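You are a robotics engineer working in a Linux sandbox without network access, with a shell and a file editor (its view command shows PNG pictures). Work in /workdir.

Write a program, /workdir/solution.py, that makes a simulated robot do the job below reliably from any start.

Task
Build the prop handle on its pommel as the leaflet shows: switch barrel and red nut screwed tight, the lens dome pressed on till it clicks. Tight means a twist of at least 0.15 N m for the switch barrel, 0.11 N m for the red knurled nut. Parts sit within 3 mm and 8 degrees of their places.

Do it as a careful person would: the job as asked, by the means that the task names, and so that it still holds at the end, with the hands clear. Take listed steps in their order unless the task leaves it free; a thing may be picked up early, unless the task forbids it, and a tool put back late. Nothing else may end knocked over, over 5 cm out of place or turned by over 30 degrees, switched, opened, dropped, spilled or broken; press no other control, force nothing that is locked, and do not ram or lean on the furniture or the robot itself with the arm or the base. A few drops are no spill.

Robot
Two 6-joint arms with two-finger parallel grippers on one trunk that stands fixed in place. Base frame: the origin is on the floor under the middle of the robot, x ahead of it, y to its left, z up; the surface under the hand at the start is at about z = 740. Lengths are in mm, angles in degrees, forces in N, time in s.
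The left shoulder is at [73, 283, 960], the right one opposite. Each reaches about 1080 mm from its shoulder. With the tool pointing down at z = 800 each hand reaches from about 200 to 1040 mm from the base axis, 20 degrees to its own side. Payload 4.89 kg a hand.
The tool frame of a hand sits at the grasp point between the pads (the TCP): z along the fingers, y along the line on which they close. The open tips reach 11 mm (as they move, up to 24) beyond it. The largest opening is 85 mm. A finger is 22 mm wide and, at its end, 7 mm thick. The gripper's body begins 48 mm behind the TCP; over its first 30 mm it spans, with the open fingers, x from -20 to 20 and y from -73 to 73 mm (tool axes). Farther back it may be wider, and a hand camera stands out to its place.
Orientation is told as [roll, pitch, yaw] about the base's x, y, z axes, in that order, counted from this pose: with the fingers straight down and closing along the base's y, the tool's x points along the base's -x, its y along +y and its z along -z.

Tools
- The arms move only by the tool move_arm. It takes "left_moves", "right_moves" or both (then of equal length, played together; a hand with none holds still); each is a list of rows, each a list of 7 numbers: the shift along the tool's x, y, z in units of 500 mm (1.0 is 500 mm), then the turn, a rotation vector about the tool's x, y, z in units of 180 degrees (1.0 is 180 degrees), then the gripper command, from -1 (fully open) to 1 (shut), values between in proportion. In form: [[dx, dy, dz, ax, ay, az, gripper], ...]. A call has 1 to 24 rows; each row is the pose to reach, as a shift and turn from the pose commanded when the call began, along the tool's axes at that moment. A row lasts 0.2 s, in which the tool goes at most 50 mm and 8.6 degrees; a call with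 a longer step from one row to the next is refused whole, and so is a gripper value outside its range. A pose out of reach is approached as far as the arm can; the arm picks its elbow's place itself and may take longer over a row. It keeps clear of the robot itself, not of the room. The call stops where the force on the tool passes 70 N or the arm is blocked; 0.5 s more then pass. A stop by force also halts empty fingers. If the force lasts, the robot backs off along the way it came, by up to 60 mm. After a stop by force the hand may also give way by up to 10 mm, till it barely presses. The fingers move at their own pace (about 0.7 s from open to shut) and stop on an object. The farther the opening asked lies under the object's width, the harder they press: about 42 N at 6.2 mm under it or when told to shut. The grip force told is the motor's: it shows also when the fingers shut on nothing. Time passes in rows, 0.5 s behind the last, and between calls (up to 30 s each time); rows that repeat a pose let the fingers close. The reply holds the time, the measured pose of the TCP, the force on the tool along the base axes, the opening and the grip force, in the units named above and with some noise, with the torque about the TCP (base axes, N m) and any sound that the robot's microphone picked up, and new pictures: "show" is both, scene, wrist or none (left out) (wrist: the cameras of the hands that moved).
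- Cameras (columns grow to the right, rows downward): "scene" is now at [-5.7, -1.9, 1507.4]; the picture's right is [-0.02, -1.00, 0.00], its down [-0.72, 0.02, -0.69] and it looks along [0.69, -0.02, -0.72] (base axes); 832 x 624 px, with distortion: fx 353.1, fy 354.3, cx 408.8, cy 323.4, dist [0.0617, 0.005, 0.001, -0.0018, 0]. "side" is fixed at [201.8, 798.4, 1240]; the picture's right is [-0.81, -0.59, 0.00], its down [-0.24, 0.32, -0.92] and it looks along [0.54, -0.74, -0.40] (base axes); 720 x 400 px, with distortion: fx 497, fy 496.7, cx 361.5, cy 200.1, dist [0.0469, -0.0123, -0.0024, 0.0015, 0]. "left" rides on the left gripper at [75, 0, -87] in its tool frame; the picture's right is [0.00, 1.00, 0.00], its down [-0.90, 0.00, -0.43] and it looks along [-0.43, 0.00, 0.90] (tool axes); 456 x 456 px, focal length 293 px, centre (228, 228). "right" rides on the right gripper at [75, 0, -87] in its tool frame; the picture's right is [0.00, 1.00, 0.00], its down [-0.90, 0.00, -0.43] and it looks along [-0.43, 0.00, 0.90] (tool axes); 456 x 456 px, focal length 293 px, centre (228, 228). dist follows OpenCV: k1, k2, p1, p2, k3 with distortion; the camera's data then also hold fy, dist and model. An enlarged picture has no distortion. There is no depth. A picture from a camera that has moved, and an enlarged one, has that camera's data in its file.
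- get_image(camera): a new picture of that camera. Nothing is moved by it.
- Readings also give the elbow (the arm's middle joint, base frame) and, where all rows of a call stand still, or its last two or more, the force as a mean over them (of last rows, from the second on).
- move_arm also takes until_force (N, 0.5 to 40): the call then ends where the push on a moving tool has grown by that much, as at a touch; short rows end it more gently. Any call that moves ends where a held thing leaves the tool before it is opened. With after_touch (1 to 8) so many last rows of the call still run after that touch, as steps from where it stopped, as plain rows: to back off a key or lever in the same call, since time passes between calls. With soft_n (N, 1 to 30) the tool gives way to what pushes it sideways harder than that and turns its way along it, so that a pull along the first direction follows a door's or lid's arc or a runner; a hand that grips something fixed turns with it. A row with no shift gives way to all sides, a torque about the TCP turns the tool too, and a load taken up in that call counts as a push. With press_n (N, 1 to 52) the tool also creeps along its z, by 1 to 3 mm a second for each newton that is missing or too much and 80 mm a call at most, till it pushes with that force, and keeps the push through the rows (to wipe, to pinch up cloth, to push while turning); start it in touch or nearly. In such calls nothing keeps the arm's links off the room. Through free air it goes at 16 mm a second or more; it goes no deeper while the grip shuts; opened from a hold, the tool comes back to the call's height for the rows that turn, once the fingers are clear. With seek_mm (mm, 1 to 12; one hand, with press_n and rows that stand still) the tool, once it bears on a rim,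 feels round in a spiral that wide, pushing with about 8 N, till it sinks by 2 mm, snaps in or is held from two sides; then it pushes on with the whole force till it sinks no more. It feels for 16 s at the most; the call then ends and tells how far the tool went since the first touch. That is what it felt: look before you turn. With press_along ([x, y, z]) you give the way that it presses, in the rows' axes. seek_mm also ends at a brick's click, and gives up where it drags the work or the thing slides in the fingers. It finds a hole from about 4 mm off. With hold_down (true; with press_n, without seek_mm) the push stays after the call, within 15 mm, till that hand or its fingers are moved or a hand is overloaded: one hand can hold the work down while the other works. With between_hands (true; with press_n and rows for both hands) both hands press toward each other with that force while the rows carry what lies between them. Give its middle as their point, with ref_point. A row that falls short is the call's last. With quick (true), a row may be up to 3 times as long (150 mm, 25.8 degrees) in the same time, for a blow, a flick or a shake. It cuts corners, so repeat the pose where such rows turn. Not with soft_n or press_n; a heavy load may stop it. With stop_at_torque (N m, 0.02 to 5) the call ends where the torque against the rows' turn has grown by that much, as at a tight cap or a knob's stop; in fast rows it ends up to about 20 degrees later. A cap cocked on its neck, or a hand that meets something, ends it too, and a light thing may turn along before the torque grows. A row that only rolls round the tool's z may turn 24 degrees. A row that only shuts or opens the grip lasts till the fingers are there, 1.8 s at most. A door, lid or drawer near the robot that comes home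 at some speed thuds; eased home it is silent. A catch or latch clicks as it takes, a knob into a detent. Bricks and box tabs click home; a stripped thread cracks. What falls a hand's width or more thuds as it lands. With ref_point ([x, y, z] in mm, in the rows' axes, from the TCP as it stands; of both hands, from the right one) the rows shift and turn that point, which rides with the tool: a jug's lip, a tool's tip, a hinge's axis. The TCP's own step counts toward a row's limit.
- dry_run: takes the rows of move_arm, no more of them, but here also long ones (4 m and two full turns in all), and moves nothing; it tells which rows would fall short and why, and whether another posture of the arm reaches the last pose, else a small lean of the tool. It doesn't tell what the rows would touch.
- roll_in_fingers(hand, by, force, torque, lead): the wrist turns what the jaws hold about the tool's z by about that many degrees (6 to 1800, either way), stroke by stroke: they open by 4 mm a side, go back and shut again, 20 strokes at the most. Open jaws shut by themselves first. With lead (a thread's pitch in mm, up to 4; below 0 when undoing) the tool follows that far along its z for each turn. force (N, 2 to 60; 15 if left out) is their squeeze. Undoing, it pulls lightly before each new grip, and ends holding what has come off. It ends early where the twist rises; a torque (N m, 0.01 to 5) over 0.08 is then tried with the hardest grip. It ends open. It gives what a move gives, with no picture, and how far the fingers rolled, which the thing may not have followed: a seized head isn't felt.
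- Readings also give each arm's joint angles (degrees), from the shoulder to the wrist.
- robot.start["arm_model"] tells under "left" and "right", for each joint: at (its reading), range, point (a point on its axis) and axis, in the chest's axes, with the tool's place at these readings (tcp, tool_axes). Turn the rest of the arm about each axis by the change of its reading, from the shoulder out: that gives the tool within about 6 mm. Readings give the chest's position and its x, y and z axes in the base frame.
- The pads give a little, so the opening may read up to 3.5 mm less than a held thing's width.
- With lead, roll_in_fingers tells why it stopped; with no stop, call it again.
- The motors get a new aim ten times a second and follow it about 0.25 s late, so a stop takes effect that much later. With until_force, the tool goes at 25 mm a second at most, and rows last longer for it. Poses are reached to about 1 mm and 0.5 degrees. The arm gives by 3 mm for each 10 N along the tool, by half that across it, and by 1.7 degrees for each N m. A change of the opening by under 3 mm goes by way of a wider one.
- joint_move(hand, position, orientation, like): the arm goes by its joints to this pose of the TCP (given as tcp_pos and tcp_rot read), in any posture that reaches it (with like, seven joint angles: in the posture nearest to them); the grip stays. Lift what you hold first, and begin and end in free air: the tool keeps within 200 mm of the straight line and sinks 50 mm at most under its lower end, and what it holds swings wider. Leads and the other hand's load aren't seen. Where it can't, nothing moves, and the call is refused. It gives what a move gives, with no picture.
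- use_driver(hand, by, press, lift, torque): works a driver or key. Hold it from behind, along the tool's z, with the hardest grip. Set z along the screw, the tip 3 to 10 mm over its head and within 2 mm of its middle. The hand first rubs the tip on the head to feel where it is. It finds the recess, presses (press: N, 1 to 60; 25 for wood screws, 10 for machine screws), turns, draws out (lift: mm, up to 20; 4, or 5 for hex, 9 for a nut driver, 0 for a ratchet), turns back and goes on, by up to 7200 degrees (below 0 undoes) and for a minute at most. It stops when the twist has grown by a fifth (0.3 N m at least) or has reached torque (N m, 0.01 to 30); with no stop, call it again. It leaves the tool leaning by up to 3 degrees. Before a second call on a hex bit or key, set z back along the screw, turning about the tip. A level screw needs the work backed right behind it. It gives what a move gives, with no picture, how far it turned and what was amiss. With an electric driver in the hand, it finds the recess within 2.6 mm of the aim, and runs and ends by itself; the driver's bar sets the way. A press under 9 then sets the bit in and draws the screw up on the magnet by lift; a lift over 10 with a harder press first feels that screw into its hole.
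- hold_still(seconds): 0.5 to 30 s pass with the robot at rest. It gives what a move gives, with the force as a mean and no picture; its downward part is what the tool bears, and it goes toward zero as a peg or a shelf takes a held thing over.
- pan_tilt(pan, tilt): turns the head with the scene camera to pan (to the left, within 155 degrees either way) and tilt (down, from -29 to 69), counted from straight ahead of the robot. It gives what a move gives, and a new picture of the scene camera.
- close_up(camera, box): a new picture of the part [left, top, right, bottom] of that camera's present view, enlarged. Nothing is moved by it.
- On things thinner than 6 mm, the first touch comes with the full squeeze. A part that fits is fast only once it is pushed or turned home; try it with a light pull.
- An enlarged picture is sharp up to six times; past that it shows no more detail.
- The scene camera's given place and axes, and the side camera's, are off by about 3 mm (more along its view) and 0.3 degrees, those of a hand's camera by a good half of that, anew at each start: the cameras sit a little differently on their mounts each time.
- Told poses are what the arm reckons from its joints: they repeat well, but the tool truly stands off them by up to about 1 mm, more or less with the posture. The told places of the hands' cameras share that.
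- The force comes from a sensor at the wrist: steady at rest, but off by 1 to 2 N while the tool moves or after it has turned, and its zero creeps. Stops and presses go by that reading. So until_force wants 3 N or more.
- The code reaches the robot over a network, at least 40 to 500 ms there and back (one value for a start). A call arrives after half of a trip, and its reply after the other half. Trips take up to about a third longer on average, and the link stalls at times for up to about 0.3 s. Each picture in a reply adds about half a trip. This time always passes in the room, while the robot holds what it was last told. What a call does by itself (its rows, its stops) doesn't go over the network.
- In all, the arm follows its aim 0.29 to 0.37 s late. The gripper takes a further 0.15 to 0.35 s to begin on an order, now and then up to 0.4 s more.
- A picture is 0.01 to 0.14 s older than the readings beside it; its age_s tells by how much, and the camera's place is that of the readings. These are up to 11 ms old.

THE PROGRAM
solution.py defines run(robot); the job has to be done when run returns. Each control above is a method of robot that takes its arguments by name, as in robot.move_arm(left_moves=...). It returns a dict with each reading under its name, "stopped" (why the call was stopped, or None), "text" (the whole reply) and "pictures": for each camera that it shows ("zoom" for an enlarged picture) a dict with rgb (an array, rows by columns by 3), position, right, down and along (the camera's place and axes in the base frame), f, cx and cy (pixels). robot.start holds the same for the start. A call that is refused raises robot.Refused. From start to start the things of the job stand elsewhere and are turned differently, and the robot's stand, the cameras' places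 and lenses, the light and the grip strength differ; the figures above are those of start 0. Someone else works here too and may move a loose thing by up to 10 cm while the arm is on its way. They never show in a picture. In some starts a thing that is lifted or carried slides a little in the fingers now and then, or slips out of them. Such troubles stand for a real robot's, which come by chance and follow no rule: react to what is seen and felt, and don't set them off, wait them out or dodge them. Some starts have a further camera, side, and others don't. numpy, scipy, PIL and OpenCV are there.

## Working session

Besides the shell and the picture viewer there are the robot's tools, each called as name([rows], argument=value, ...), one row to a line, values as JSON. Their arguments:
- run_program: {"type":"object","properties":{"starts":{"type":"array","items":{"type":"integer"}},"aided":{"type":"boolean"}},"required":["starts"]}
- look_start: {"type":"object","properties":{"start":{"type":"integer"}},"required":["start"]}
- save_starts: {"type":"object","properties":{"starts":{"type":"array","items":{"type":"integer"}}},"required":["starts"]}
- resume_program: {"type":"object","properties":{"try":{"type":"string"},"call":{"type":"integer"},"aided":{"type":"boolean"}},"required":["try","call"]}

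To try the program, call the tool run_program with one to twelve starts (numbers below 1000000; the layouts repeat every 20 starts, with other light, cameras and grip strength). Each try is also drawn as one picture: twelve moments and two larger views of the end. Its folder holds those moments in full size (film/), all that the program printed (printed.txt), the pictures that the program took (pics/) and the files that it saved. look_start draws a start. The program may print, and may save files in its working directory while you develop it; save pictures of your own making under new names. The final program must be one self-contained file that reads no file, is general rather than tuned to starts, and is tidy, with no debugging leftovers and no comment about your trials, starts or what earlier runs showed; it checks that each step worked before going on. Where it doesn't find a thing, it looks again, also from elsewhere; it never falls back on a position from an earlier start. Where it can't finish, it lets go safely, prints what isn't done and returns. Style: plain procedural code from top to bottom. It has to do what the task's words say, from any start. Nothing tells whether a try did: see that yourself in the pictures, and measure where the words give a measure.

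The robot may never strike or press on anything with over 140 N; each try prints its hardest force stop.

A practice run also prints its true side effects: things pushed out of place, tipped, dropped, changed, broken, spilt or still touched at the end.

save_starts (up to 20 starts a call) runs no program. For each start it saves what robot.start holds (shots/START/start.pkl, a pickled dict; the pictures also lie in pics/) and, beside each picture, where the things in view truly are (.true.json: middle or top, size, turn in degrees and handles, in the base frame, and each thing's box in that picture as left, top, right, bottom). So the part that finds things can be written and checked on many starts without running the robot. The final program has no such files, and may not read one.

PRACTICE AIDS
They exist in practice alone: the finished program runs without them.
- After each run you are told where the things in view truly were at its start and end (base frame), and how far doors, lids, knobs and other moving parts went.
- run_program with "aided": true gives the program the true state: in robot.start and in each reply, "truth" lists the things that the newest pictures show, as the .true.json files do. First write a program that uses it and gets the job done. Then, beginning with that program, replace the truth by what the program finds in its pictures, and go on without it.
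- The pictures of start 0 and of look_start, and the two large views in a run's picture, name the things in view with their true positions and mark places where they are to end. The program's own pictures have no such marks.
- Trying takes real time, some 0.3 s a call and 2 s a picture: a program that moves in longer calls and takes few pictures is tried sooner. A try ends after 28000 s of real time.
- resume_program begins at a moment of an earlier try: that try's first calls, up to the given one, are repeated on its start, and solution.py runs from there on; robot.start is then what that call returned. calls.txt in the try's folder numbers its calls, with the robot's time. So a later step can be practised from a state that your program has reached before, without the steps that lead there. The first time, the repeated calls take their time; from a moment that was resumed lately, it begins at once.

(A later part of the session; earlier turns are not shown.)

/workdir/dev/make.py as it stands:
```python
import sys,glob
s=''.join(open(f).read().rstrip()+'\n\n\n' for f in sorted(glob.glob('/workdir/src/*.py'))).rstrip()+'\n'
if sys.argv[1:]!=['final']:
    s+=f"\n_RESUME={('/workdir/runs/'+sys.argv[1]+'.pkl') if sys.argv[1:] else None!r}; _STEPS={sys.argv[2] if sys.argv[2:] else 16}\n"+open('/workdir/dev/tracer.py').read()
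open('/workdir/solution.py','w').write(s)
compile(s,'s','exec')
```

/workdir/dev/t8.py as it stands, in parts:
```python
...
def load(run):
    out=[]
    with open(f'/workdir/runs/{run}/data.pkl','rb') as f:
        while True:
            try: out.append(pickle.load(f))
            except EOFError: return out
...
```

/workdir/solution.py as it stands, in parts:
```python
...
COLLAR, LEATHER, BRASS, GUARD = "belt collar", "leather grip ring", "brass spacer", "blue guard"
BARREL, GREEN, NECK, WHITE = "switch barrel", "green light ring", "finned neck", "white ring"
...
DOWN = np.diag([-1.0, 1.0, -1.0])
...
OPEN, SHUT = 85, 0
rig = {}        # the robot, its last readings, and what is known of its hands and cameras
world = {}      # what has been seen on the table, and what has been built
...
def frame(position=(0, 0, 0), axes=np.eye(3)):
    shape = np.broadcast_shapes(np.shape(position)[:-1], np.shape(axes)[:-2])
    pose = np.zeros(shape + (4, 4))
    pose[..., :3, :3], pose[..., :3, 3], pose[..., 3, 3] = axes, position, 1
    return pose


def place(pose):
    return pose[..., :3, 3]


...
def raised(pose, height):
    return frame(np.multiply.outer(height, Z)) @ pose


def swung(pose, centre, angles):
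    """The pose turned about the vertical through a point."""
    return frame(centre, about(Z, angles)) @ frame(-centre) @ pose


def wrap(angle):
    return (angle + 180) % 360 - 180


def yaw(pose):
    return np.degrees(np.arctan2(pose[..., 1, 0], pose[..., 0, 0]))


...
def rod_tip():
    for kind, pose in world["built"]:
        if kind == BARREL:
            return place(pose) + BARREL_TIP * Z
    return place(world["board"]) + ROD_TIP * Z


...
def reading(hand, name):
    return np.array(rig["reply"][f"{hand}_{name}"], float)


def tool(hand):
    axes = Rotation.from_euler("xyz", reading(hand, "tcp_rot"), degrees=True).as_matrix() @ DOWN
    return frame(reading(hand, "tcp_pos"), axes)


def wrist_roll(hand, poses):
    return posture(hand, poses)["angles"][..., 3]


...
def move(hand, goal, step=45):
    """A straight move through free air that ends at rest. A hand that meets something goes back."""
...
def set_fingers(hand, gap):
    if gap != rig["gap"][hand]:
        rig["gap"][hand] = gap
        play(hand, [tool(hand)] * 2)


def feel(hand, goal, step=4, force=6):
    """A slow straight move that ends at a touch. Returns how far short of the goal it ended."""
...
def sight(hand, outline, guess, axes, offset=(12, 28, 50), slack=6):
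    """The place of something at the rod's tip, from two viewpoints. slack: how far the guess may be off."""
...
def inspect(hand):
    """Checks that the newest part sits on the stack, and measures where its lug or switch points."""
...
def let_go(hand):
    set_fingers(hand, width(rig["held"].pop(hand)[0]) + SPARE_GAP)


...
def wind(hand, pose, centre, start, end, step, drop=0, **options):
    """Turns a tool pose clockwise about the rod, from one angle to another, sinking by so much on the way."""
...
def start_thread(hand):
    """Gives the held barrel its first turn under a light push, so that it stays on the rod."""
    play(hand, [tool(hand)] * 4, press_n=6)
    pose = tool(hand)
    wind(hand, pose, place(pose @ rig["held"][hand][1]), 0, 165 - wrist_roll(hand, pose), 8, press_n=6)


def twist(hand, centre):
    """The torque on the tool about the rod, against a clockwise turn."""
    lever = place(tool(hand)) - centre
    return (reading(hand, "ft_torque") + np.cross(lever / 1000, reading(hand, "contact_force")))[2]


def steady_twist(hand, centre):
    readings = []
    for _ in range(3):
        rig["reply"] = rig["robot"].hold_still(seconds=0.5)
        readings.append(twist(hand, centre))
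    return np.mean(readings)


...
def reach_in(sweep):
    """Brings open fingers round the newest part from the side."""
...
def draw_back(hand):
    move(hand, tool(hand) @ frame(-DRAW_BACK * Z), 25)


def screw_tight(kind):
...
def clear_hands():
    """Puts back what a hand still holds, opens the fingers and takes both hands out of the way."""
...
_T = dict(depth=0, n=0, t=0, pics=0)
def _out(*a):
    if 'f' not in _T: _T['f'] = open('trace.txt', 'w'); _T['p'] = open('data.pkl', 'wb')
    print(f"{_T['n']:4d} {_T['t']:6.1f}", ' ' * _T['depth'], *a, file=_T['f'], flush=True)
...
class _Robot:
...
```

```bash
cd /workdir && for s in 40 41 42 43 45 49; do echo == $s; head -5 runs/019_start$s/trace.txt | grep fit | cut -c1-120; grep -A6 'line_up' runs/019_start$s/trace.txt | grep -E 'line_up|search|fit|feel' | awk '/line_up/{printf "\n%s ",$4;n=0} /search/{sub(/.* d /,"");printf "%s ",$0} /fit/{if(n++==0){sub(/.* d /,"");printf "%s ",$0}} /feel/{printf "feel %s",$4}' | head -10; echo; done
```

```text
== 40
   1    0.0  fit (#None) (<-0.8 0.2 0.1 t0.0 y-0> 0.92) d [-0.78  0.24  0.11]
   3    2.9  fit (#None) (<-0.8 0.2 0.1 t0.1 y-0> 0.90) d [-0.79  0.23  0.12]
   4    2.9  fit (#None) (<-0.5 1.1 -0.4 t0.1 y0> 0.95) d [-0.49  1.07 -0.36]
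   6    7.1  fit (#None) (<-0.5 1.1 -0.4 t0.1 y0> 0.91) d [-0.51  1.07 -0.38]

left [ 0.48  0.3  -1.07] [-0.34 -1.45  3.79] feel 0feel 0
left [ 0.39 -0.35  0.03] [-0.31  0.07  0.34] feel 0feel 0
left [ 0.67 -0.15 -0.21] [ 0.72 -0.08 -0.61] feel 0feel 0
left [ 1.   -0.4  -1.44] [-0.78  0.14 -0.1 ] feel 0feel 0
left [ 0.98 -0.39 -1.23] [ 0.86  0.04 -0.66] feel 0feel 0
left [ 1.55 -0.33 -1.97] [-0.53  0.1  -0.07] feel 10.26
left [ 0.47 -0.77 -0.35] [ 0.51 -0.03 -0.79] feel 0feel 0
left [ 1.24 -0.13 -1.33] [-0.52  0.01 -0.01] feel 0feel 0
right [ 0.69  0.35 -0.98] [ 1.    0.6  -0.82] feel 0feel 0

== 41
   1    0.0  fit (#None) (<-0.6 1.6 -0.6 t0.1 y0> 0.95) d [-0.63  1.57 -0.63]
   3    2.3  fit (#None) (<-0.7 1.6 -0.6 t0.1 y0> 0.94) d [-0.66  1.55 -0.6 ]
   4    2.3  fit (#None) (<0.2 -0.8 2.1 t0.1 y0> 0.92) d [ 0.2  -0.78  2.06]
   6    4.7  fit (#None) (<0.2 -0.8 2.1 t0.1 y0> 0.92) d [ 0.19 -0.77  2.06]

left [-0.57 -0.24  2.36] [-0.05  1.15  2.21] feel 0feel 0
left [-0.53 -0.45  1.77] [-1.56 -0.23  2.21] feel 0feel 0
left [-0.18 -0.72  0.94] [-0.84  0.57  1.54] feel 0feel 0
left [-0.14 -0.09  1.64] [-1.43  0.22  1.98] feel 0feel 0
left [-0.67 -0.22  1.87] [-0.91  0.17  1.4 ] feel 0feel 0
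left [-0.34 -0.57  1.8 ] [-1.15  0.17  2.06] feel 0feel 0
left [-0.51 -0.49  1.86] [-0.8   0.15  1.35] feel 0feel 0
left [-0.51 -0.45  1.78] [-2.28  0.35  1.8 ] feel 0feel 0
right [-0.58  0.14  1.18] [-0.45 -0.21  1.19] feel 0feel 0

== 42
   1    0.0  fit (#None) (<2.4 -0.9 -0.8 t0.1 y-0> 0.89) d [ 2.41 -0.88 -0.83]
   3    2.6  fit (#None) (<2.4 -0.9 -0.8 t0.1 y-0> 0.89) d [ 2.4  -0.9  -0.76]
   4    2.6  fit (#None) (<2.1 1.4 -1.6 t0.2 y-0> 0.92) d [ 2.05  1.41 -1.56]
   6    5.0  fit (#None) (<2.0 1.4 -1.6 t0.1 y-0> 0.91) d [ 2.04  1.42 -1.59]

left [-0.39 -0.52 -0.87] [-0.06  0.27  0.77] feel 0feel 0
right [ 0.12  0.35 -0.95] [-0.65 -0.49  0.7 ] feel 10.03
right [-0.16 -0.06 -0.03] [ 0.1   0.02 -0.17] feel 0feel 0
left [-0.08 -0.15 -0.14] [-0.47  0.2   0.6 ] feel 0feel 0
left [ 0.1  -0.13 -0.29] [ 0.46 -0.09 -0.22] feel 0feel 0
left [-0.03 -0.08 -0.02] [-0.27 -0.01  0.32] feel 0feel 0
right [ 0.29  0.14 -0.89] [ 0.24  0.11 -0.13] feel 0feel 0
left [ 0.05 -0.29 -0.26] [-0.34  0.15  0.38] feel 0feel 0
left [ 0.48 -0.31 -0.84] [ 0.32 -0.06 -0.3 ] 

== 43
   1    0.0  fit (#None) (<-0.6 -0.4 2.5 t0.1 y-0> 0.94) d [-0.63 -0.45  2.52]
   3    3.1  fit (#None) (<-0.6 -0.4 2.5 t0.1 y-0> 0.94) d [-0.64 -0.43  2.5 ]
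   4    3.1  fit (#None) (<0.7 -0.9 -1.2 t0.1 y0> 0.93) d [ 0.73 -0.9  -1.23]
   6    6.0  fit (#None) (<0.7 -0.9 -1.2 t0.1 y0> 0.93) d [ 0.72 -0.89 -1.21]

right [-0.61 -0.1   0.23] [-0.04  0.85  1.35] feel 0feel 0
left [-0.73 -0.25  0.02] [-0.76  0.42  0.21] feel 0feel 0
left [ 0.53 -0.27 -1.63] [ 0.12 -0.04 -0.76] feel 0feel 0
left [ 0.73 -0.1  -2.02] [-0.47  0.06  0.39] feel 11.06
left [ 0.35 -0.25 -1.37] [-0.03 -0.   -0.01] feel 10.12
left [-0.23 -0.11 -0.04] [ 0.37  0.24 -0.82] feel 0feel 0
left [ 0.02 -0.14 -0.73] [-0.42 -0.03  0.18] feel 0feel 0
left [-0.   -0.53 -0.87] [ 0.24 -0.13 -0.39] feel 0feel 0
left [-0.3  -0.32 -0.16] [-0.56  0.08  0.42] feel 0feel 0

== 45
   1    0.0  fit (#None) (<2.4 -0.3 -4.7 t0.0 y0> 0.91) d [ 2.4  -0.31 -4.75]
   3    3.1  fit (#None) (<2.4 -0.3 -4.7 t0.0 y0> 0.88) d [ 2.39 -0.34 -4.71]
   4    3.1  fit (#None) (<2.4 -1.3 -1.0 t0.1 y-0> 0.93) d [ 2.43 -1.26 -1.04]
   6    6.4  fit (#None) (<2.4 -1.3 -1.0 t0.1 y0> 0.93) d [ 2.44 -1.25 -1.03]

left [-1.12 -0.08  0.45] [-0.2   0.98  1.67] feel 0feel 0
left [-0.49 -0.17  0.39] [-0.81  0.12  1.12] feel 0feel 0
right [-0.16  0.18  0.  ] [0.04 0.   0.49] feel 0feel 0
left [-0.38 -0.44  0.11] [-0.52  0.35  1.16] feel 0feel 0
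left [-1.04 -0.06  1.13] [-0.41  0.06  0.67] feel 0feel 0
left [-0.22 -0.08  0.01] [-0.55  0.08  1.28] feel 0feel 0
left [-0.04 -0.25 -0.36] [ 0.09 -0.05  0.69] feel 0feel 0
left [-0.81  0.1   1.21] [-0.53  0.08  1.33] feel 0feel 0
right [ 0.28  0.32 -0.42] [-0.19 -0.13  0.61] feel 0feel 0

== 49
   1    0.0  fit (#None) (<0.1 -1.4 0.0 t0.1 y0> 0.94) d [ 0.08 -1.37  0.02]
   3    2.6  fit (#None) (<0.1 -1.4 0.1 t0.1 y0> 0.91) d [ 0.07 -1.37  0.07]
   4    2.6  fit (#None) (<0.8 -0.2 1.7 t0.1 y-0> 0.93) d [ 0.84 -0.2   1.7 ]
   6    5.4  fit (#None) (<0.9 -0.2 1.7 t0.1 y-0> 0.90) d [ 0.86 -0.19  1.7 ]

left [-0.49  0.15  0.22] [ 0.68 -0.98  1.75] feel 0feel 0
left [ 0.59 -0.02  0.22] [-0.92  0.09  1.33] feel 0feel 0
left [ 0.45 -0.24  0.47] [ 0.21 -0.12  0.5 ] feel 0feel 0
left [ 0.15 -0.13  0.95] [-0.8   0.09  1.14] feel 0feel 0
right [ 0.23  0.17 -0.3 ] [ 0.06 -0.03  0.32] feel 0feel 0
right [ 0.25  0.   -0.03] [-1.01 -0.25 -2.01] feel 0feel 0
left [ 0.33 -0.4   0.38] [-0.12  0.02  0.47] feel 0feel 0
left [ 0.16 -0.02  1.  ] [-0.65 -0.12  1.43] feel 0feel 0
right [-0.11  0.34  0.1 ] [-0.36 -0.21 -0.06] feel 0feel 0
```

```bash
cd /workdir && ls runs/019_start41/state*; python dev/make.py 019_start41/state292 && cat >> solution.py <<'E'

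def _curve(sweep, limit=9):
    seated=inspect('right'); hand,pose=reach_in(sweep); c=place(seated); op=rig['gap'][hand]
    z0=steady_twist(hand,c); set_fingers(hand,SHUT); T=[]; s=np.sign(sweep)
    for a in range(0,abs(sweep),3):
        wind(hand,pose,c,s*a,s*(a+3),4); T.append(twist(hand,c))
        if abs(T[-1]-z0)>limit or 'crack' in rig['heard']: break
    H=[steady_twist(hand,c) for _ in range(2)]
    set_fingers(hand,op); _out('curve',round(z0,2),np.round(T,2),np.round(H,2),round(steady_twist(hand,c),2)); draw_back(hand); _truth()
def _truth():
    r=rig['robot'].get_image(camera='scene'); _out('TRUTH',[(t['name'][:6],t['centre'],t['yaw'],t['tilt']) for t in r['truth'] if t['name'] in (BARREL,COLLAR,GUARD)])
def run(robot):
  _out('start')
  try:
    r, w = _pk.load(open(_RESUME, 'rb')); _T['n'] = 292; robot = _Robot(robot)
    rig.update(r, robot=robot, reply=robot.hold_still(seconds=.5)); world.update(w); _truth()
    _curve(-45); _curve(-45); hand='right'
    y=yaw(inspect(hand)); angle=1080+wrap(212-y)
    seen=sight(hand, rod_outline, frame(rod_tip()), DOWN)
    pose=frame(seen-10*Z,DOWN); pose=swung(pose,seen,wrist_roll(hand,pose))
    set_fingers(hand,18); move(hand,raised(pose,45)); feel(hand,pose)
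    half=angle/8
    for k in range(4):
        set_fingers(hand,18); wind(hand,pose,seen,wrist_roll(hand,tool(hand)),half,23); set_fingers(hand,SHUT)
        wind(hand,pose,seen,half,-half,18,-.85); pose=raised(pose,.85); _out('F',reading(hand,'contact_force'),twist(hand,seen)); _truth()
    rig['held'][hand]=BARREL,frame(81*Z),None
    start_thread(hand); _truth(); let_go(hand); move(hand,raised(tool(hand),50),25)
    screw_tight(BARREL); _truth()
    _curve(45); _curve(45)
    clear_hands()
  except Exception: _out(_tb.format_exc())
E
```

```text
runs/019_start41/state103.pkl
runs/019_start41/state124.pkl
runs/019_start41/state145.pkl
runs/019_start41/state165.pkl
runs/019_start41/state185.pkl
runs/019_start41/state19.pkl
runs/019_start41/state207.pkl
runs/019_start41/state292.pkl
runs/019_start41/state314.pkl
runs/019_start41/state335.pkl
runs/019_start41/state357.pkl
runs/019_start41/state379.pkl
runs/019_start41/state40.pkl
runs/019_start41/state479.pkl
runs/019_start41/state61.pkl
runs/019_start41/state83.pkl
```

resume_program(try="019_start41", call=292, aided=true)

```text
start 41: the program ran to its end; ended at 824 s after 248 calls; force stops 0; side effects: none; picture: runs/020_start41/film.png
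truly, at the start (base frame, mm): belt collar middle [522.0, 217.0, 756.0], turned 33.0 degrees; leather grip ring middle [639.0, 184.0, 760.0], turned 58.0 degrees; brass spacer middle [786.0, 356.0, 744.0], turned -176.0 degrees; leather grip ring middle [595.0, 341.0, 749.0], turned -171.0 degrees; brass spacer middle [780.0, -3.0, 755.0], turned 42.0 degrees; leather grip ring middle [800.0, 133.0, 755.0], turned -45.0 degrees; brass spacer middle [575.0, 73.0, 755.0], turned -26.0 degrees; leather grip ring middle [718.0, 287.0, 760.0], turned 74.0 degrees; blue guard middle [529.0, -128.0, 755.0], turned -158.0 degrees; green light ring middle [714.0, -444.0, 744.0], turned -156.0 degrees; finned neck middle [766.0, -146.0, 758.0], turned -15.0 degrees; white ring middle [594.0, -153.0, 755.0], turned -85.0 degrees; flared emitter middle [691.0, -292.0, 760.0], turned 137.0 degrees; switch barrel middle [591.0, -15.0, 806.0], turned -69.0 degrees; red knurled nut middle [543.0, -402.0, 757.0], turned 126.0 degrees; green lens dome middle [654.0, 7.0, 759.0], turned 141.0 degrees
truly, at the end (base frame, mm): belt collar middle [689.0, -59.0, 780.0], turned -89.0 degrees; leather grip ring middle [689.0, -53.0, 846.0], turned 33.0 degrees; brass spacer middle [689.0, -53.0, 859.0], turned 147.0 degrees; leather grip ring middle [689.0, -53.0, 794.0], turned 148.0 degrees; brass spacer middle [689.0, -52.0, 833.0], turned 35.0 degrees; leather grip ring middle [688.0, -53.0, 872.0], turned -69.0 degrees; brass spacer middle [689.0, -52.0, 807.0], turned -30.0 degrees; leather grip ring middle [689.0, -52.0, 820.0], turned 44.0 degrees; blue guard middle [688.0, -53.0, 885.0], turned -159.0 degrees; green light ring middle [714.0, -444.0, 744.0], turned -156.0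 degrees; finned neck middle [766.0, -146.0, 758.0], turned -15.0 degrees; white ring middle [594.0, -153.0, 755.0], turned -85.0 degrees; flared emitter middle [691.0, -292.0, 760.0], turned 137.0 degrees; switch barrel middle [687.0, -51.0, 944.0], turned -114.0 degrees; red knurled nut middle [543.0, -402.0, 757.0], turned 126.0 degrees; green lens dome middle [655.0, 7.0, 759.0], turned 141.0 degrees
```

```bash
cd /workdir; cat runs/020*/trace.txt | grep -v -E ' grip | fit | feel ' | cut -c1-330
```

```text
   0    0.0  start
 294  465.3  TRUTH [('belt c', [688.0, -59.0, 780.0], -89.0, 0), ('blue g', [688.0, -52.0, 885.0], -161.0, 0), ('switch', [686.0, -52.0, 944.0], -88.0, 0)]
 294  465.3  inspect right
 296  466.8   find_marker #296 switch barrel -> (<688.5 -52.0 908.7 t0.0 y-178> 0.58)
 296  466.8  reach_in -45
 327  504.6  curve -0.05 [-0.03 -0.07 -0.34 -0.29 -0.22 -0.3  -0.24 -0.19 -0.3  -0.2  -0.26 -0.19 -0.27 -0.22 -0.19] [-0.17 -0.17] -0.15
 329  506.1  TRUTH [('belt c', [689.0, -59.0, 780.0], -82.0, 0), ('blue g', [688.0, -52.0, 885.0], -154.0, 0), ('switch', [687.0, -54.0, 944.0], -43.0, 0)]
 329  506.1  inspect right
 332  509.8   find_marker #332 switch barrel -> (<688.4 -51.8 908.8 t0.0 y-134> 0.52)
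 332  509.8  reach_in -45
 364  550.7  curve 0.08 [-0.    0.01 -0.03 -0.02 -0.04 -0.02 -0.09 -0.02 -0.02 -0.02 -0.01  0.04  0.02  0.03 -0.03] [0.01 0.03] 0.03
 366  552.2  TRUTH [('belt c', [689.0, -59.0, 780.0], -82.0, 0), ('blue g', [688.0, -53.0, 885.0], -151.0, 0), ('switch', [688.0, -54.0, 944.0], 1.0, 0)]
 366  552.2  inspect right
 369  557.2   find_marker #369 switch barrel -> (<688.5 -51.7 909.1 t0.0 y-134> 0.00)
 371  560.1   find_marker #371 switch barrel -> (<688.4 -51.6 908.7 t0.2 y-88> 0.58)
 375  564.6  search (#373 #375) (<688.0 -52.1 1001.1 t0.1 y-0> 0.53) d [-0.8  -0.24  2.28]
 382  579.9  F [-2.9  2.5  3.5] -0.020448763198926866
 383  579.9  TRUTH [('belt c', [689.0, -59.0, 780.0], -82.0, 0), ('blue g', [688.0, -53.0, 885.0], -150.0, 0), ('switch', [687.0, -52.0, 945.0], -105.0, 0)]
 389  592.6  F [-2.8  1.8 -0.7] -0.01950572751993877
 390  592.6  TRUTH [('belt c', [689.0, -59.0, 780.0], -82.0, 0), ('blue g', [688.0, -52.0, 885.0], -150.0, 0), ('switch', [689.0, -51.0, 946.0], 151.0, 0)]
 396  605.0  F [-2.4  2.2  0.2] -0.03150446507216234
 397  605.0  TRUTH [('belt c', [689.0, -59.0, 780.0], -82.0, 0), ('blue g', [688.0, -53.0, 885.0], -150.0, 0), ('switch', [689.0, -54.0, 947.0], 45.0, 0)]
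 403  617.4  F [-2.9  1.9  2. ] -0.0197104731486439
 404  617.4  TRUTH [('belt c', [689.0, -59.0, 780.0], -82.0, 0), ('blue g', [688.0, -53.0, 885.0], -150.0, 0), ('switch', [687.0, -53.0, 948.0], -60.0, 0)]
 405  619.0  press 6  [688.2, -52.1, 994.6] [-3.5, 2.2, 5.7]
 406  623.7   press 6  [687.9, -51.9, 994.1] [-0.1, -1.5, 4.4]
 407  628.4   press 6  [688.0, -52.0, 993.7] [2.5, -3.5, 7.3]
 407  628.4  wind None <688.0 -52.0 993.7 t0.3v y35> F [ 2.5 -3.5  7.3] 0.0
 408  628.4  TRUTH [('belt c', [689.0, -59.0, 780.0], -83.0, 0), ('blue g', [688.0, -53.0, 885.0], -151.0, 0), ('switch', [689.0, -54.0, 947.0], 10.0, 0)]
 410  631.7  run_down right switch barrel
 415  638.9   search (#413 #415) (<688.7 -52.0 1002.4 t0.1 y-0> 0.63) d [-0.12 -0.16  1.59]
 422  655.6   wind None <689.3 -52.1 990.9 t0.2v y40> F [ 2.9 -4.3  0.2] -0.03
 428  669.3   wind None <689.1 -51.7 990.7 t0.1v y40> F [ 2.8 -2.5  4.1] 0.0
 434  684.1   wind None <688.2 -52.5 991.2 t0.2v y40> F [ 3.  -3.   0.6] -0.03
 440  696.9   wind None <688.4 -52.4 988.5 t0.2v y39> F [ 2.8 -3.3  0.2] 0.0
 443  701.9  inspect right
 446  704.7   find_marker #446 switch barrel -> (<688.5 -52.1 909.1 t0.1 y-162> 0.59)
 446  704.7  reach_in 45
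 465  730.7  tighten True [-0.03, -0.05, -0.05, -0.03, -0.07, -0.34, -0.29, -0.22, -0.3, -0.24, -0.19, -0.3, -0.2, -0.26, -0.19, -0.27, -0.22, -0.19, -0.17, -0.16, -0.17, -0.16, -0.18, -0.16, -0.15, -0.14, -0.15, 0.08, 0.09, 0.08, -0.0, 0.01, -0.03, -0.02, -0.04, -0.02, -0.09, -0.02, -0.02, -0.02, -0.01, 0.04, 0.02, 0.03, -0.03,
 467  732.2  TRUTH [('belt c', [688.0, -59.0, 780.0], -89.0, 0), ('blue g', [688.0, -53.0, 885.0], -158.0, 0), ('switch', [686.0, -52.0, 944.0], -87.0, 0)]
 467  732.2  inspect right
 469  733.9   find_marker #469 switch barrel -> (<688.5 -52.1 909.0 t0.0 y-178> 0.57)
 469  733.9  reach_in 45
 500  774.0  curve 0.09 [0.25 0.32 0.23 0.12 0.37 0.35 0.4  0.52 0.55 0.65 0.59 0.52 0.46 0.34 0.25] [0.26 0.21] 0.06
 502  775.5  TRUTH [('belt c', [689.0, -59.0, 780.0], -89.0, 0), ('blue g', [688.0, -53.0, 885.0], -159.0, 0), ('switch', [687.0, -52.0, 944.0], -106.0, 0)]
 502  775.5  inspect right
 505  779.0   find_marker #505 switch barrel -> (<688.7 -51.8 909.1 t0.0 y164> 0.57)
 505  779.0  reach_in 45
 536  817.8  curve -0.0 [0.2  0.14 0.14 0.22 0.39 0.55 0.5  0.3  0.21 0.12 0.29 0.66 0.84 0.86 0.81] [0.6  0.42] -0.04
 538  819.3  TRUTH [('belt c', [689.0, -59.0, 780.0], -89.0, 0), ('blue g', [688.0, -53.0, 885.0], -159.0, 0), ('switch', [687.0, -51.0, 944.0], -114.0, 0)]
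 538  819.3  clear_hands
```

```bash
cd /workdir && for f in runs/01[1-9]*/trace.txt; do if grep -q 'run_down.*barrel' $f; then echo == $f $(grep -m1 '^FACING' $(dirname $f)/solution.py | cut -c1-40); sed -n '/build switch barrel/,/build green/p' $f | sed -n '/thread_on/,$p' | grep -E 'look_in_hand|find_marker|tighten|press|search|wind|feel|fit' | awk '/look_in_hand/{getline; print; next} /fit|feel 0/{next} {print}' | cut -c1-130 | tail -14; fi; done 2>&1 | head -120
```

```text
== runs/012_start2/trace.txt FACING = {COLLAR: -90, BARREL: 180}
 263  488.5    find_marker #263 switch barrel -> (<688.0 -52.2 911.2 t0.3 y180> 0)
 265  493.9    find_marker #265 switch barrel -> (<688.4 -52.6 911.3 t0.3 y-180> 0)
 268  502.1    find_marker #268 switch barrel -> (<687.7 -52.1 911.8 t0.2 y19> 0.27)
 271  512.0    find_marker #271 switch barrel -> (<687.7 -52.8 911.3 t0.2 y46> 0.53)
 299  566.9   tighten False [-0.03, -0.04, 0.05, -0.03, -0.04, -0.04, -0.03, -0.03, -0.06, -0.0, -0.06, -0.07, -0.02, -0.05, -0.04
 316  601.4    wind True <687.8 -52.9 992.7 t0.2v y39> F [ 1.8 -2.1  1.2] -0.05
 322  616.9    wind True <688.1 -52.7 991.9 t0.2v y39> F [ 1.5 -2.   1.6] -0.08
 327  629.4    wind False <687.7 -52.8 991.8 t0.1v y-161> F [ 1.7 -1.4  1.2] -0.02
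 332  635.8    find_marker #332 switch barrel -> (<688.3 -52.3 909.0 t0.1 y46> 0)
 334  639.3    find_marker #334 switch barrel -> (<688.2 -52.2 908.7 t0.2 y-76> 0.57)
 361  687.7   tighten False [0.05, 0.09, 0.1, 0.07, 0.03, 0.07, 0.07, 0.1, 0.13, 0.11, 0.1, 0.14, 0.14, 0.1, 0.09, 0.14, 0.12, 0.1
 374  714.6    wind False <688.7 -52.5 988.6 t0.1v y40> F [ 0.7 -1.5  1.5] -0.07
 380  723.6    find_marker #380 switch barrel -> (<688.6 -52.4 908.6 t0.2 y-135> 0.52)
 393  749.0   tighten True [-0.01, 0.13, 0.18, 0.22, 0.21, 0.2, 0.28, 0.28, 0.06]
== runs/012_start6/trace.txt FACING = {COLLAR: -90, BARREL: 180}
 454  782.4    wind False <637.5 47.2 990.1 t0.0v y156> F [-0.5  0.5  0.8] -0.02
 459  788.4    find_marker #459 switch barrel -> (<637.3 47.0 910.0 t0.4 y-47> 0)
 461  791.7    find_marker #461 switch barrel -> (<637.0 47.8 909.9 t0.3 y-47> 0)
 463  796.9    find_marker #463 switch barrel -> (<636.8 46.8 910.2 t0.3 y108> 0.56)
 490  839.9   tighten False [-0.02, -0.02, -0.09, -0.08, -0.04, 0.02, 0.01, 0.02, 0.04, 0.04, 0.04, 0.02, 0.03, 0.03, 0.06, 0.07, 
 503  866.4    wind False <638.2 47.2 990.4 t0.0v y-1> F [1.8 3.7 3.7] 0.09
 509  874.6    find_marker #509 switch barrel -> (<637.5 47.5 908.8 t0.4 y127> 0.17)
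 511  878.0    find_marker #511 switch barrel -> (<637.5 47.9 909.1 t0.3 y108> 0)
 513  883.2    find_marker #513 switch barrel -> (<637.1 47.2 908.9 t0.3 y106> 0.57)
 540  926.4   tighten False [0.06, 0.04, 0.02, 0.03, 0.04, -0.0, 0.04, 0.01, -0.03, 0.03, 0.05, 0.07, 0.07, 0.08, 0.1, 0.08, 0.1, 
 557  959.2    wind True <638.4 47.6 988.5 t0.2v y-1> F [2.6 3.8 3.9] 0.13
 563  971.6    wind False <637.8 47.1 988.3 t0.1v y158> F [0.1 0.2 1.4] -0.06
 569  978.8    find_marker #569 switch barrel -> (<637.5 47.6 907.9 t0.4 y-138> 0.49)
 582 1003.6   tighten True [-0.01, 0.11, 0.05, 0.1, 0.15, 0.21, 0.21, 0.3, 0.3, 0.04]
== runs/015_start28/trace.txt FACING = {COLLAR: -90, BARREL: 155}
 291  469.3    wind None <738.3 -2.0 990.1 t0.0v y42> F [-7.1  2.6 -6.2] 0.05
 297  482.6    wind None <738.7 -1.9 988.8 t0.1v y42> F [-8.2  2.5 -3.7] 0.05
 303  490.9    find_marker #303 switch barrel -> (<738.1 -1.8 908.5 t0.2 y155> 0)
 305  493.9    find_marker #305 switch barrel -> (<738.0 -1.6 908.3 t0.2 y-113> 0.55)
 340  543.3   tighten False [0.04, 0.03, 0.03, 0.03, 0.05, 0.02, 0.05, 0.01, -0.02, -0.01, -0.04, -0.03, -0.02, -0.05, 0.01, -0.06
 353  565.8    wind None <738.1 -2.0 988.8 t0.1v y42> F [-6.5  1.5 -6.2] 0.08
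 359  579.3    wind None <738.1 -1.9 988.3 t0.1v y42> F [-6.3  1.4 -6. ] 0.08
 365  587.7    find_marker #365 switch barrel -> (<738.1 -1.8 908.1 t0.2 y-153> 0.61)
 408  649.0   tighten False [0.08, 0.01, 0.08, 0.04, -0.03, -0.04, -0.05, 0.01, 0.03, 0.04, 0.04, 0.1, 0.11, 0.13, 0.16, 0.18, 0.1
 421  671.8    wind None <738.1 -2.0 989.2 t0.1v y42> F [-5.8  2.4 -5.5] 0.08
 427  685.2    wind None <738.0 -2.0 988.1 t0.0v y42> F [-6.   2.3 -6. ] 0.05
 433  693.4    find_marker #433 switch barrel -> (<738.2 -1.9 908.1 t0.2 y-143> 0.20)
 435  696.3    find_marker #435 switch barrel -> (<738.0 -1.7 907.7 t0.2 y172> 0.44)
 483  765.3   tighten True [0.08, 0.03, 0.05, 0.04, 0.0, 0.0, 0.0, 0.13, 0.08, 0.19, 0.25, 0.31, 0.2, 0.14, 0.1, -0.04, -0.05, -0.
== runs/016_start24/trace.txt FACING = {COLLAR: -90, BARREL: 155}
 346  709.0    wind None <689.7 -103.0 992.5 t0.4v y36> F [0.9 2.5 1.6] -0.06
 352  724.1    wind None <689.1 -102.5 992.5 t0.1v y36> F [0.9 3.2 2.2] -0.07
 358  739.1    wind None <688.9 -102.3 991.7 t0.2v y36> F [2.3 3.2 4.2] -0.07
 364  753.9    wind None <689.5 -102.4 990.3 t0.0v y36> F [1.1 2.5 1.2] -0.02
 370  768.8    wind None <688.4 -102.7 989.7 t0.1v y36> F [2.  2.9 1.3] -0.01
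 376  778.2    find_marker #376 switch barrel -> (<689.1 -102.5 908.7 t0.1 y-116> 0.19)
 378  782.0    find_marker #378 switch barrel -> (<688.8 -102.1 908.5 t0.2 y-118> 0.24)
 380  787.5    find_marker #380 switch barrel -> (<689.0 -102.9 908.3 t0.1 y155> 0)
 383  795.9    find_marker #383 switch barrel -> (<688.4 -102.4 909.1 t0.1 y155> 0)
 387  807.2    find_marker #387 switch barrel -> (<688.1 -103.0 908.4 t0.1 y155> 0)
 402  838.7    wind None <688.4 -102.7 989.4 t0.1v y36> F [1.7 1.4 2.3] -0.02
 408  848.1    find_marker #408 switch barrel -> (<689.3 -102.7 908.6 t0.1 y-117> 0.20)
 410  851.7    find_marker #410 switch barrel -> (<689.0 -102.1 908.7 t0.1 y-159> 0.39)
 429  883.9   tighten True [-0.06, -0.1, -0.07, -0.08, -0.07, -0.08, -0.02, -0.09, -0.01, -0.09, -0.02, -0.11, -0.09, -0.09, -0.1,
== runs/016_start27/trace.txt FACING = {COLLAR: -90, BARREL: 155}
 335  554.6      fit (#335) (<730.4 16.4 938.9 t5.8 y155> 0.47) d [-0.07  0.11 -0.47]
 340  563.7    press 6  [739.0, 46.5, 995.1] [-0.1, 0.4, 3.9]
 341  568.6     press 6  [738.6, 47.1, 994.6] [-0.4, 2.4, 4.2]
 341  568.6    wind None <738.6 47.1 994.6 t0.4v y-4> F [-0.4  2.4  4.2] -0.04
 356  598.9    wind None <738.6 47.4 993.9 t0.1v y1> F [ 0.9  1.5 -0.8] -0.04
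 362  613.1    wind None <739.0 47.5 992.7 t0.0v y1> F [ 0.8  2.2 -2.8] -0.08
 368  628.2    wind None <739.2 47.2 991.7 t0.1v y1> F [ 1.   1.8 -3.3] -0.1
 374  642.4    wind None <738.4 47.1 991.3 t0.2v y1> F [ 0.4  2.1 -0.3] 0.03
 380  656.0    wind None <738.2 47.3 990.4 t0.1v y2> F [ 0.6  1.2 -0.5] 0.04
 386  664.2    find_marker #386 switch barrel -> (<738.9 47.4 909.1 t0.1 y-159> 0.62)
 403  687.8   tighten True [-0.04, -0.07, -0.08, -0.08, -0.1, -0.08, 0.03, -0.07, 0.04, -0.07, -0.04, -0.03, -0.02, 0.18, 0.18, 0.
== runs/019_start40/trace.txt FACING = {COLLAR: -88, BARREL: 152}
 231  465.0     search (#229 #231) (<788.0 -2.1 899.4 t0.1 y0> 0.80) d [ 0.13 -0.34 -0.14]
 232  465.0      fit (#232) (<768.4 -28.6 937.2 t5.9 y151> 0.54) d [ 0.12  0.24 -0.9 ]
 237  476.4    press 6  [788.2, -2.3, 994.8] [-0.4, -0.6, 5.2]
 238  480.3     press 6  [788.4, -1.5, 994.3] [-1.3, 1.1, 4.4]
 238  480.3    wind None <788.4 -1.5 994.3 t0.8v y36> F [-1.3  1.1  4.4] 0.06
 245  493.8    search (#243 #245) (<788.2 -1.5 1004.2 t0.0 y0> 0.57) d [0.35 0.23 1.87]
 252  512.4    wind None <788.1 -1.3 993.0 t0.0v y41> F [0.3 3.8 1.6] 0.1
 258  528.0    wind None <788.1 -1.5 992.1 t0.1v y41> F [-0.1  3.8  1.8] 0.11
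 264  544.3    wind None <788.6 -1.3 991.5 t0.1v y41> F [-0.4  4.1  1.5] 0.08
 270  560.3    wind None <789.0 -1.0 991.1 t0.1v y40> F [-0.5  3.4  1.2] 0.13
 276  575.5    wind None <788.0 -1.6 990.8 t0.2v y41> F [-0.2  4.5  3.8] 0.13
 282  585.8    find_marker #282 switch barrel -> (<788.3 -1.6 908.1 t0.1 y-166> 0.60)
 299  616.9   tighten True [0.1, 0.09, 0.11, 0.09, 0.08, 0.08, 0.13, 0.09, 0.13, 0.08, 0.07, 0.03, 0.03, 0.26, 0.26, 0.22, 0.22, 0
== runs/019_start41/trace.txt FACING = {COLLAR: -88, BARREL: 152}
 220  333.6     search (#218 #220) (<688.4 -52.1 899.0 t0.0 y0> 0.62) d [-0.43 -0.28  0.92]
 221  333.6      fit (#221) (<696.4 -81.3 939.0 t5.7 y152> 0.55) d [-0.3   0.03  0.57]
 225  341.0    feel 2.99 <688.0 -52.2 993.2 t0.3v y-178> err [ 0.2  -0.08  2.99] F [ 0.5 -0.1  0.1]
 226  342.4    press 6  [688.1, -52.1, 993.2] [0.2, 0.0, 4.2]
 227  347.3     press 6  [688.9, -51.9, 992.6] [2.0, -4.0, 5.2]
 227  347.3    wind None <688.9 -51.9 992.6 t0.3v y35> F [ 2.  -4.   5.2] -0.02
 234  357.9    search (#232 #234) (<688.3 -52.0 1004.3 t0.0 y-0> 0.60) d [-0.54 -0.11  3.47]
 241  373.9    wind None <688.4 -51.7 993.1 t0.3v y40> F [ 1.2 -2.6 -0.1] -0.02
 247  388.9    wind None <687.9 -52.8 992.7 t0.2v y40> F [ 1.7 -2.8 -1.2] -0.02
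 253  402.6    wind None <689.2 -51.8 991.5 t0.1v y40> F [ 0.6 -2.5  3.9] -0.03
 259  415.4    wind None <688.5 -52.0 990.2 t0.2v y40> F [ 0.1 -2.1  3.6] 0.01
 265  428.4    wind None <688.0 -51.7 988.4 t0.1v y40> F [ 1.1 -2.4  0.5] -0.02
 271  436.3    find_marker #271 switch barrel -> (<688.4 -51.8 909.2 t0.1 y-160> 0.58)
 291  462.8   tighten True [-0.02, -0.04, -0.02, -0.03, -0.03, -0.04, 0.01, -0.04, -0.02, -0.03, 0.06, 0.03, 0.02, 0.12, 0.12, 0.1
== runs/019_start42/trace.txt FACING = {COLLAR: -88, BARREL: 152}
 251  409.9     search (#249 #251) (<688.4 -52.2 899.4 t0.1 y0> 0.78) d [0.02 0.06 0.03]
 252  409.9      fit (#252) (<695.5 -81.2 940.2 t5.7 y152> 0.54) d [ 0.43  0.23 -0.51]
 257  419.3    press 6  [688.0, -52.2, 995.0] [-0.3, -0.3, 5.8]
 258  424.1     press 6  [688.1, -52.1, 994.5] [0.3, -0.7, 5.6]
 258  424.1    wind None <688.1 -52.1 994.5 t0.6v y35> F [ 0.3 -0.7  5.6] 0.01
 264  433.6    search (#262 #264) (<687.9 -52.4 1004.5 t0.1 y0> 0.55) d [-0.48 -0.18  2.4 ]
 271  449.6    wind None <688.0 -52.5 993.9 t0.1v y40> F [ 0.5 -0.4  5.6] 0.0
 277  463.4    wind None <688.3 -52.2 992.5 t0.3v y40> F [ 0.3 -0.6  2.8] 0.01
 283  477.2    wind None <688.3 -52.5 991.8 t0.0v y40> F [-0.1 -0.4  3.1] -0.01
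 289  490.4    wind None <688.1 -52.3 991.2 t0.0v y40> F [ 0.6 -0.3  3. ] 0.03
 295  504.2    wind None <688.0 -52.4 990.5 t0.0v y40> F [ 0.3 -0.2  3. ] 0.04
 301  512.4    find_marker #301 switch barrel -> (<688.3 -52.1 908.7 t0.1 y-152> 0.58)
 325  545.9   tighten True [-0.0, 0.0, 0.01, -0.01, -0.01, -0.02, 0.03, -0.02, 0.04, -0.02, 0.02, 0.02, 0.04, 0.11, 0.11, 0.07, 0.
== runs/019_start43/trace.txt FACING = {COLLAR: -88, BARREL: 152}
 263  446.3     press 6  [690.6, -52.7, 994.4] [5.7, 2.2, 6.7]
 263  446.3    wind None <690.6 -52.7 994.4 t0.1v y-12> F [5.7 2.2 6.7] -0.09
 272  462.7    search (#270 #272) (<688.3 -51.9 1005.1 t0.0 y0> 0.55) d [-0.23  0.09  2.47]
 279  479.3    wind None <688.3 -51.9 993.6 t0.1v y40> F [-1.7  6.3 -0.2] -0.27
```

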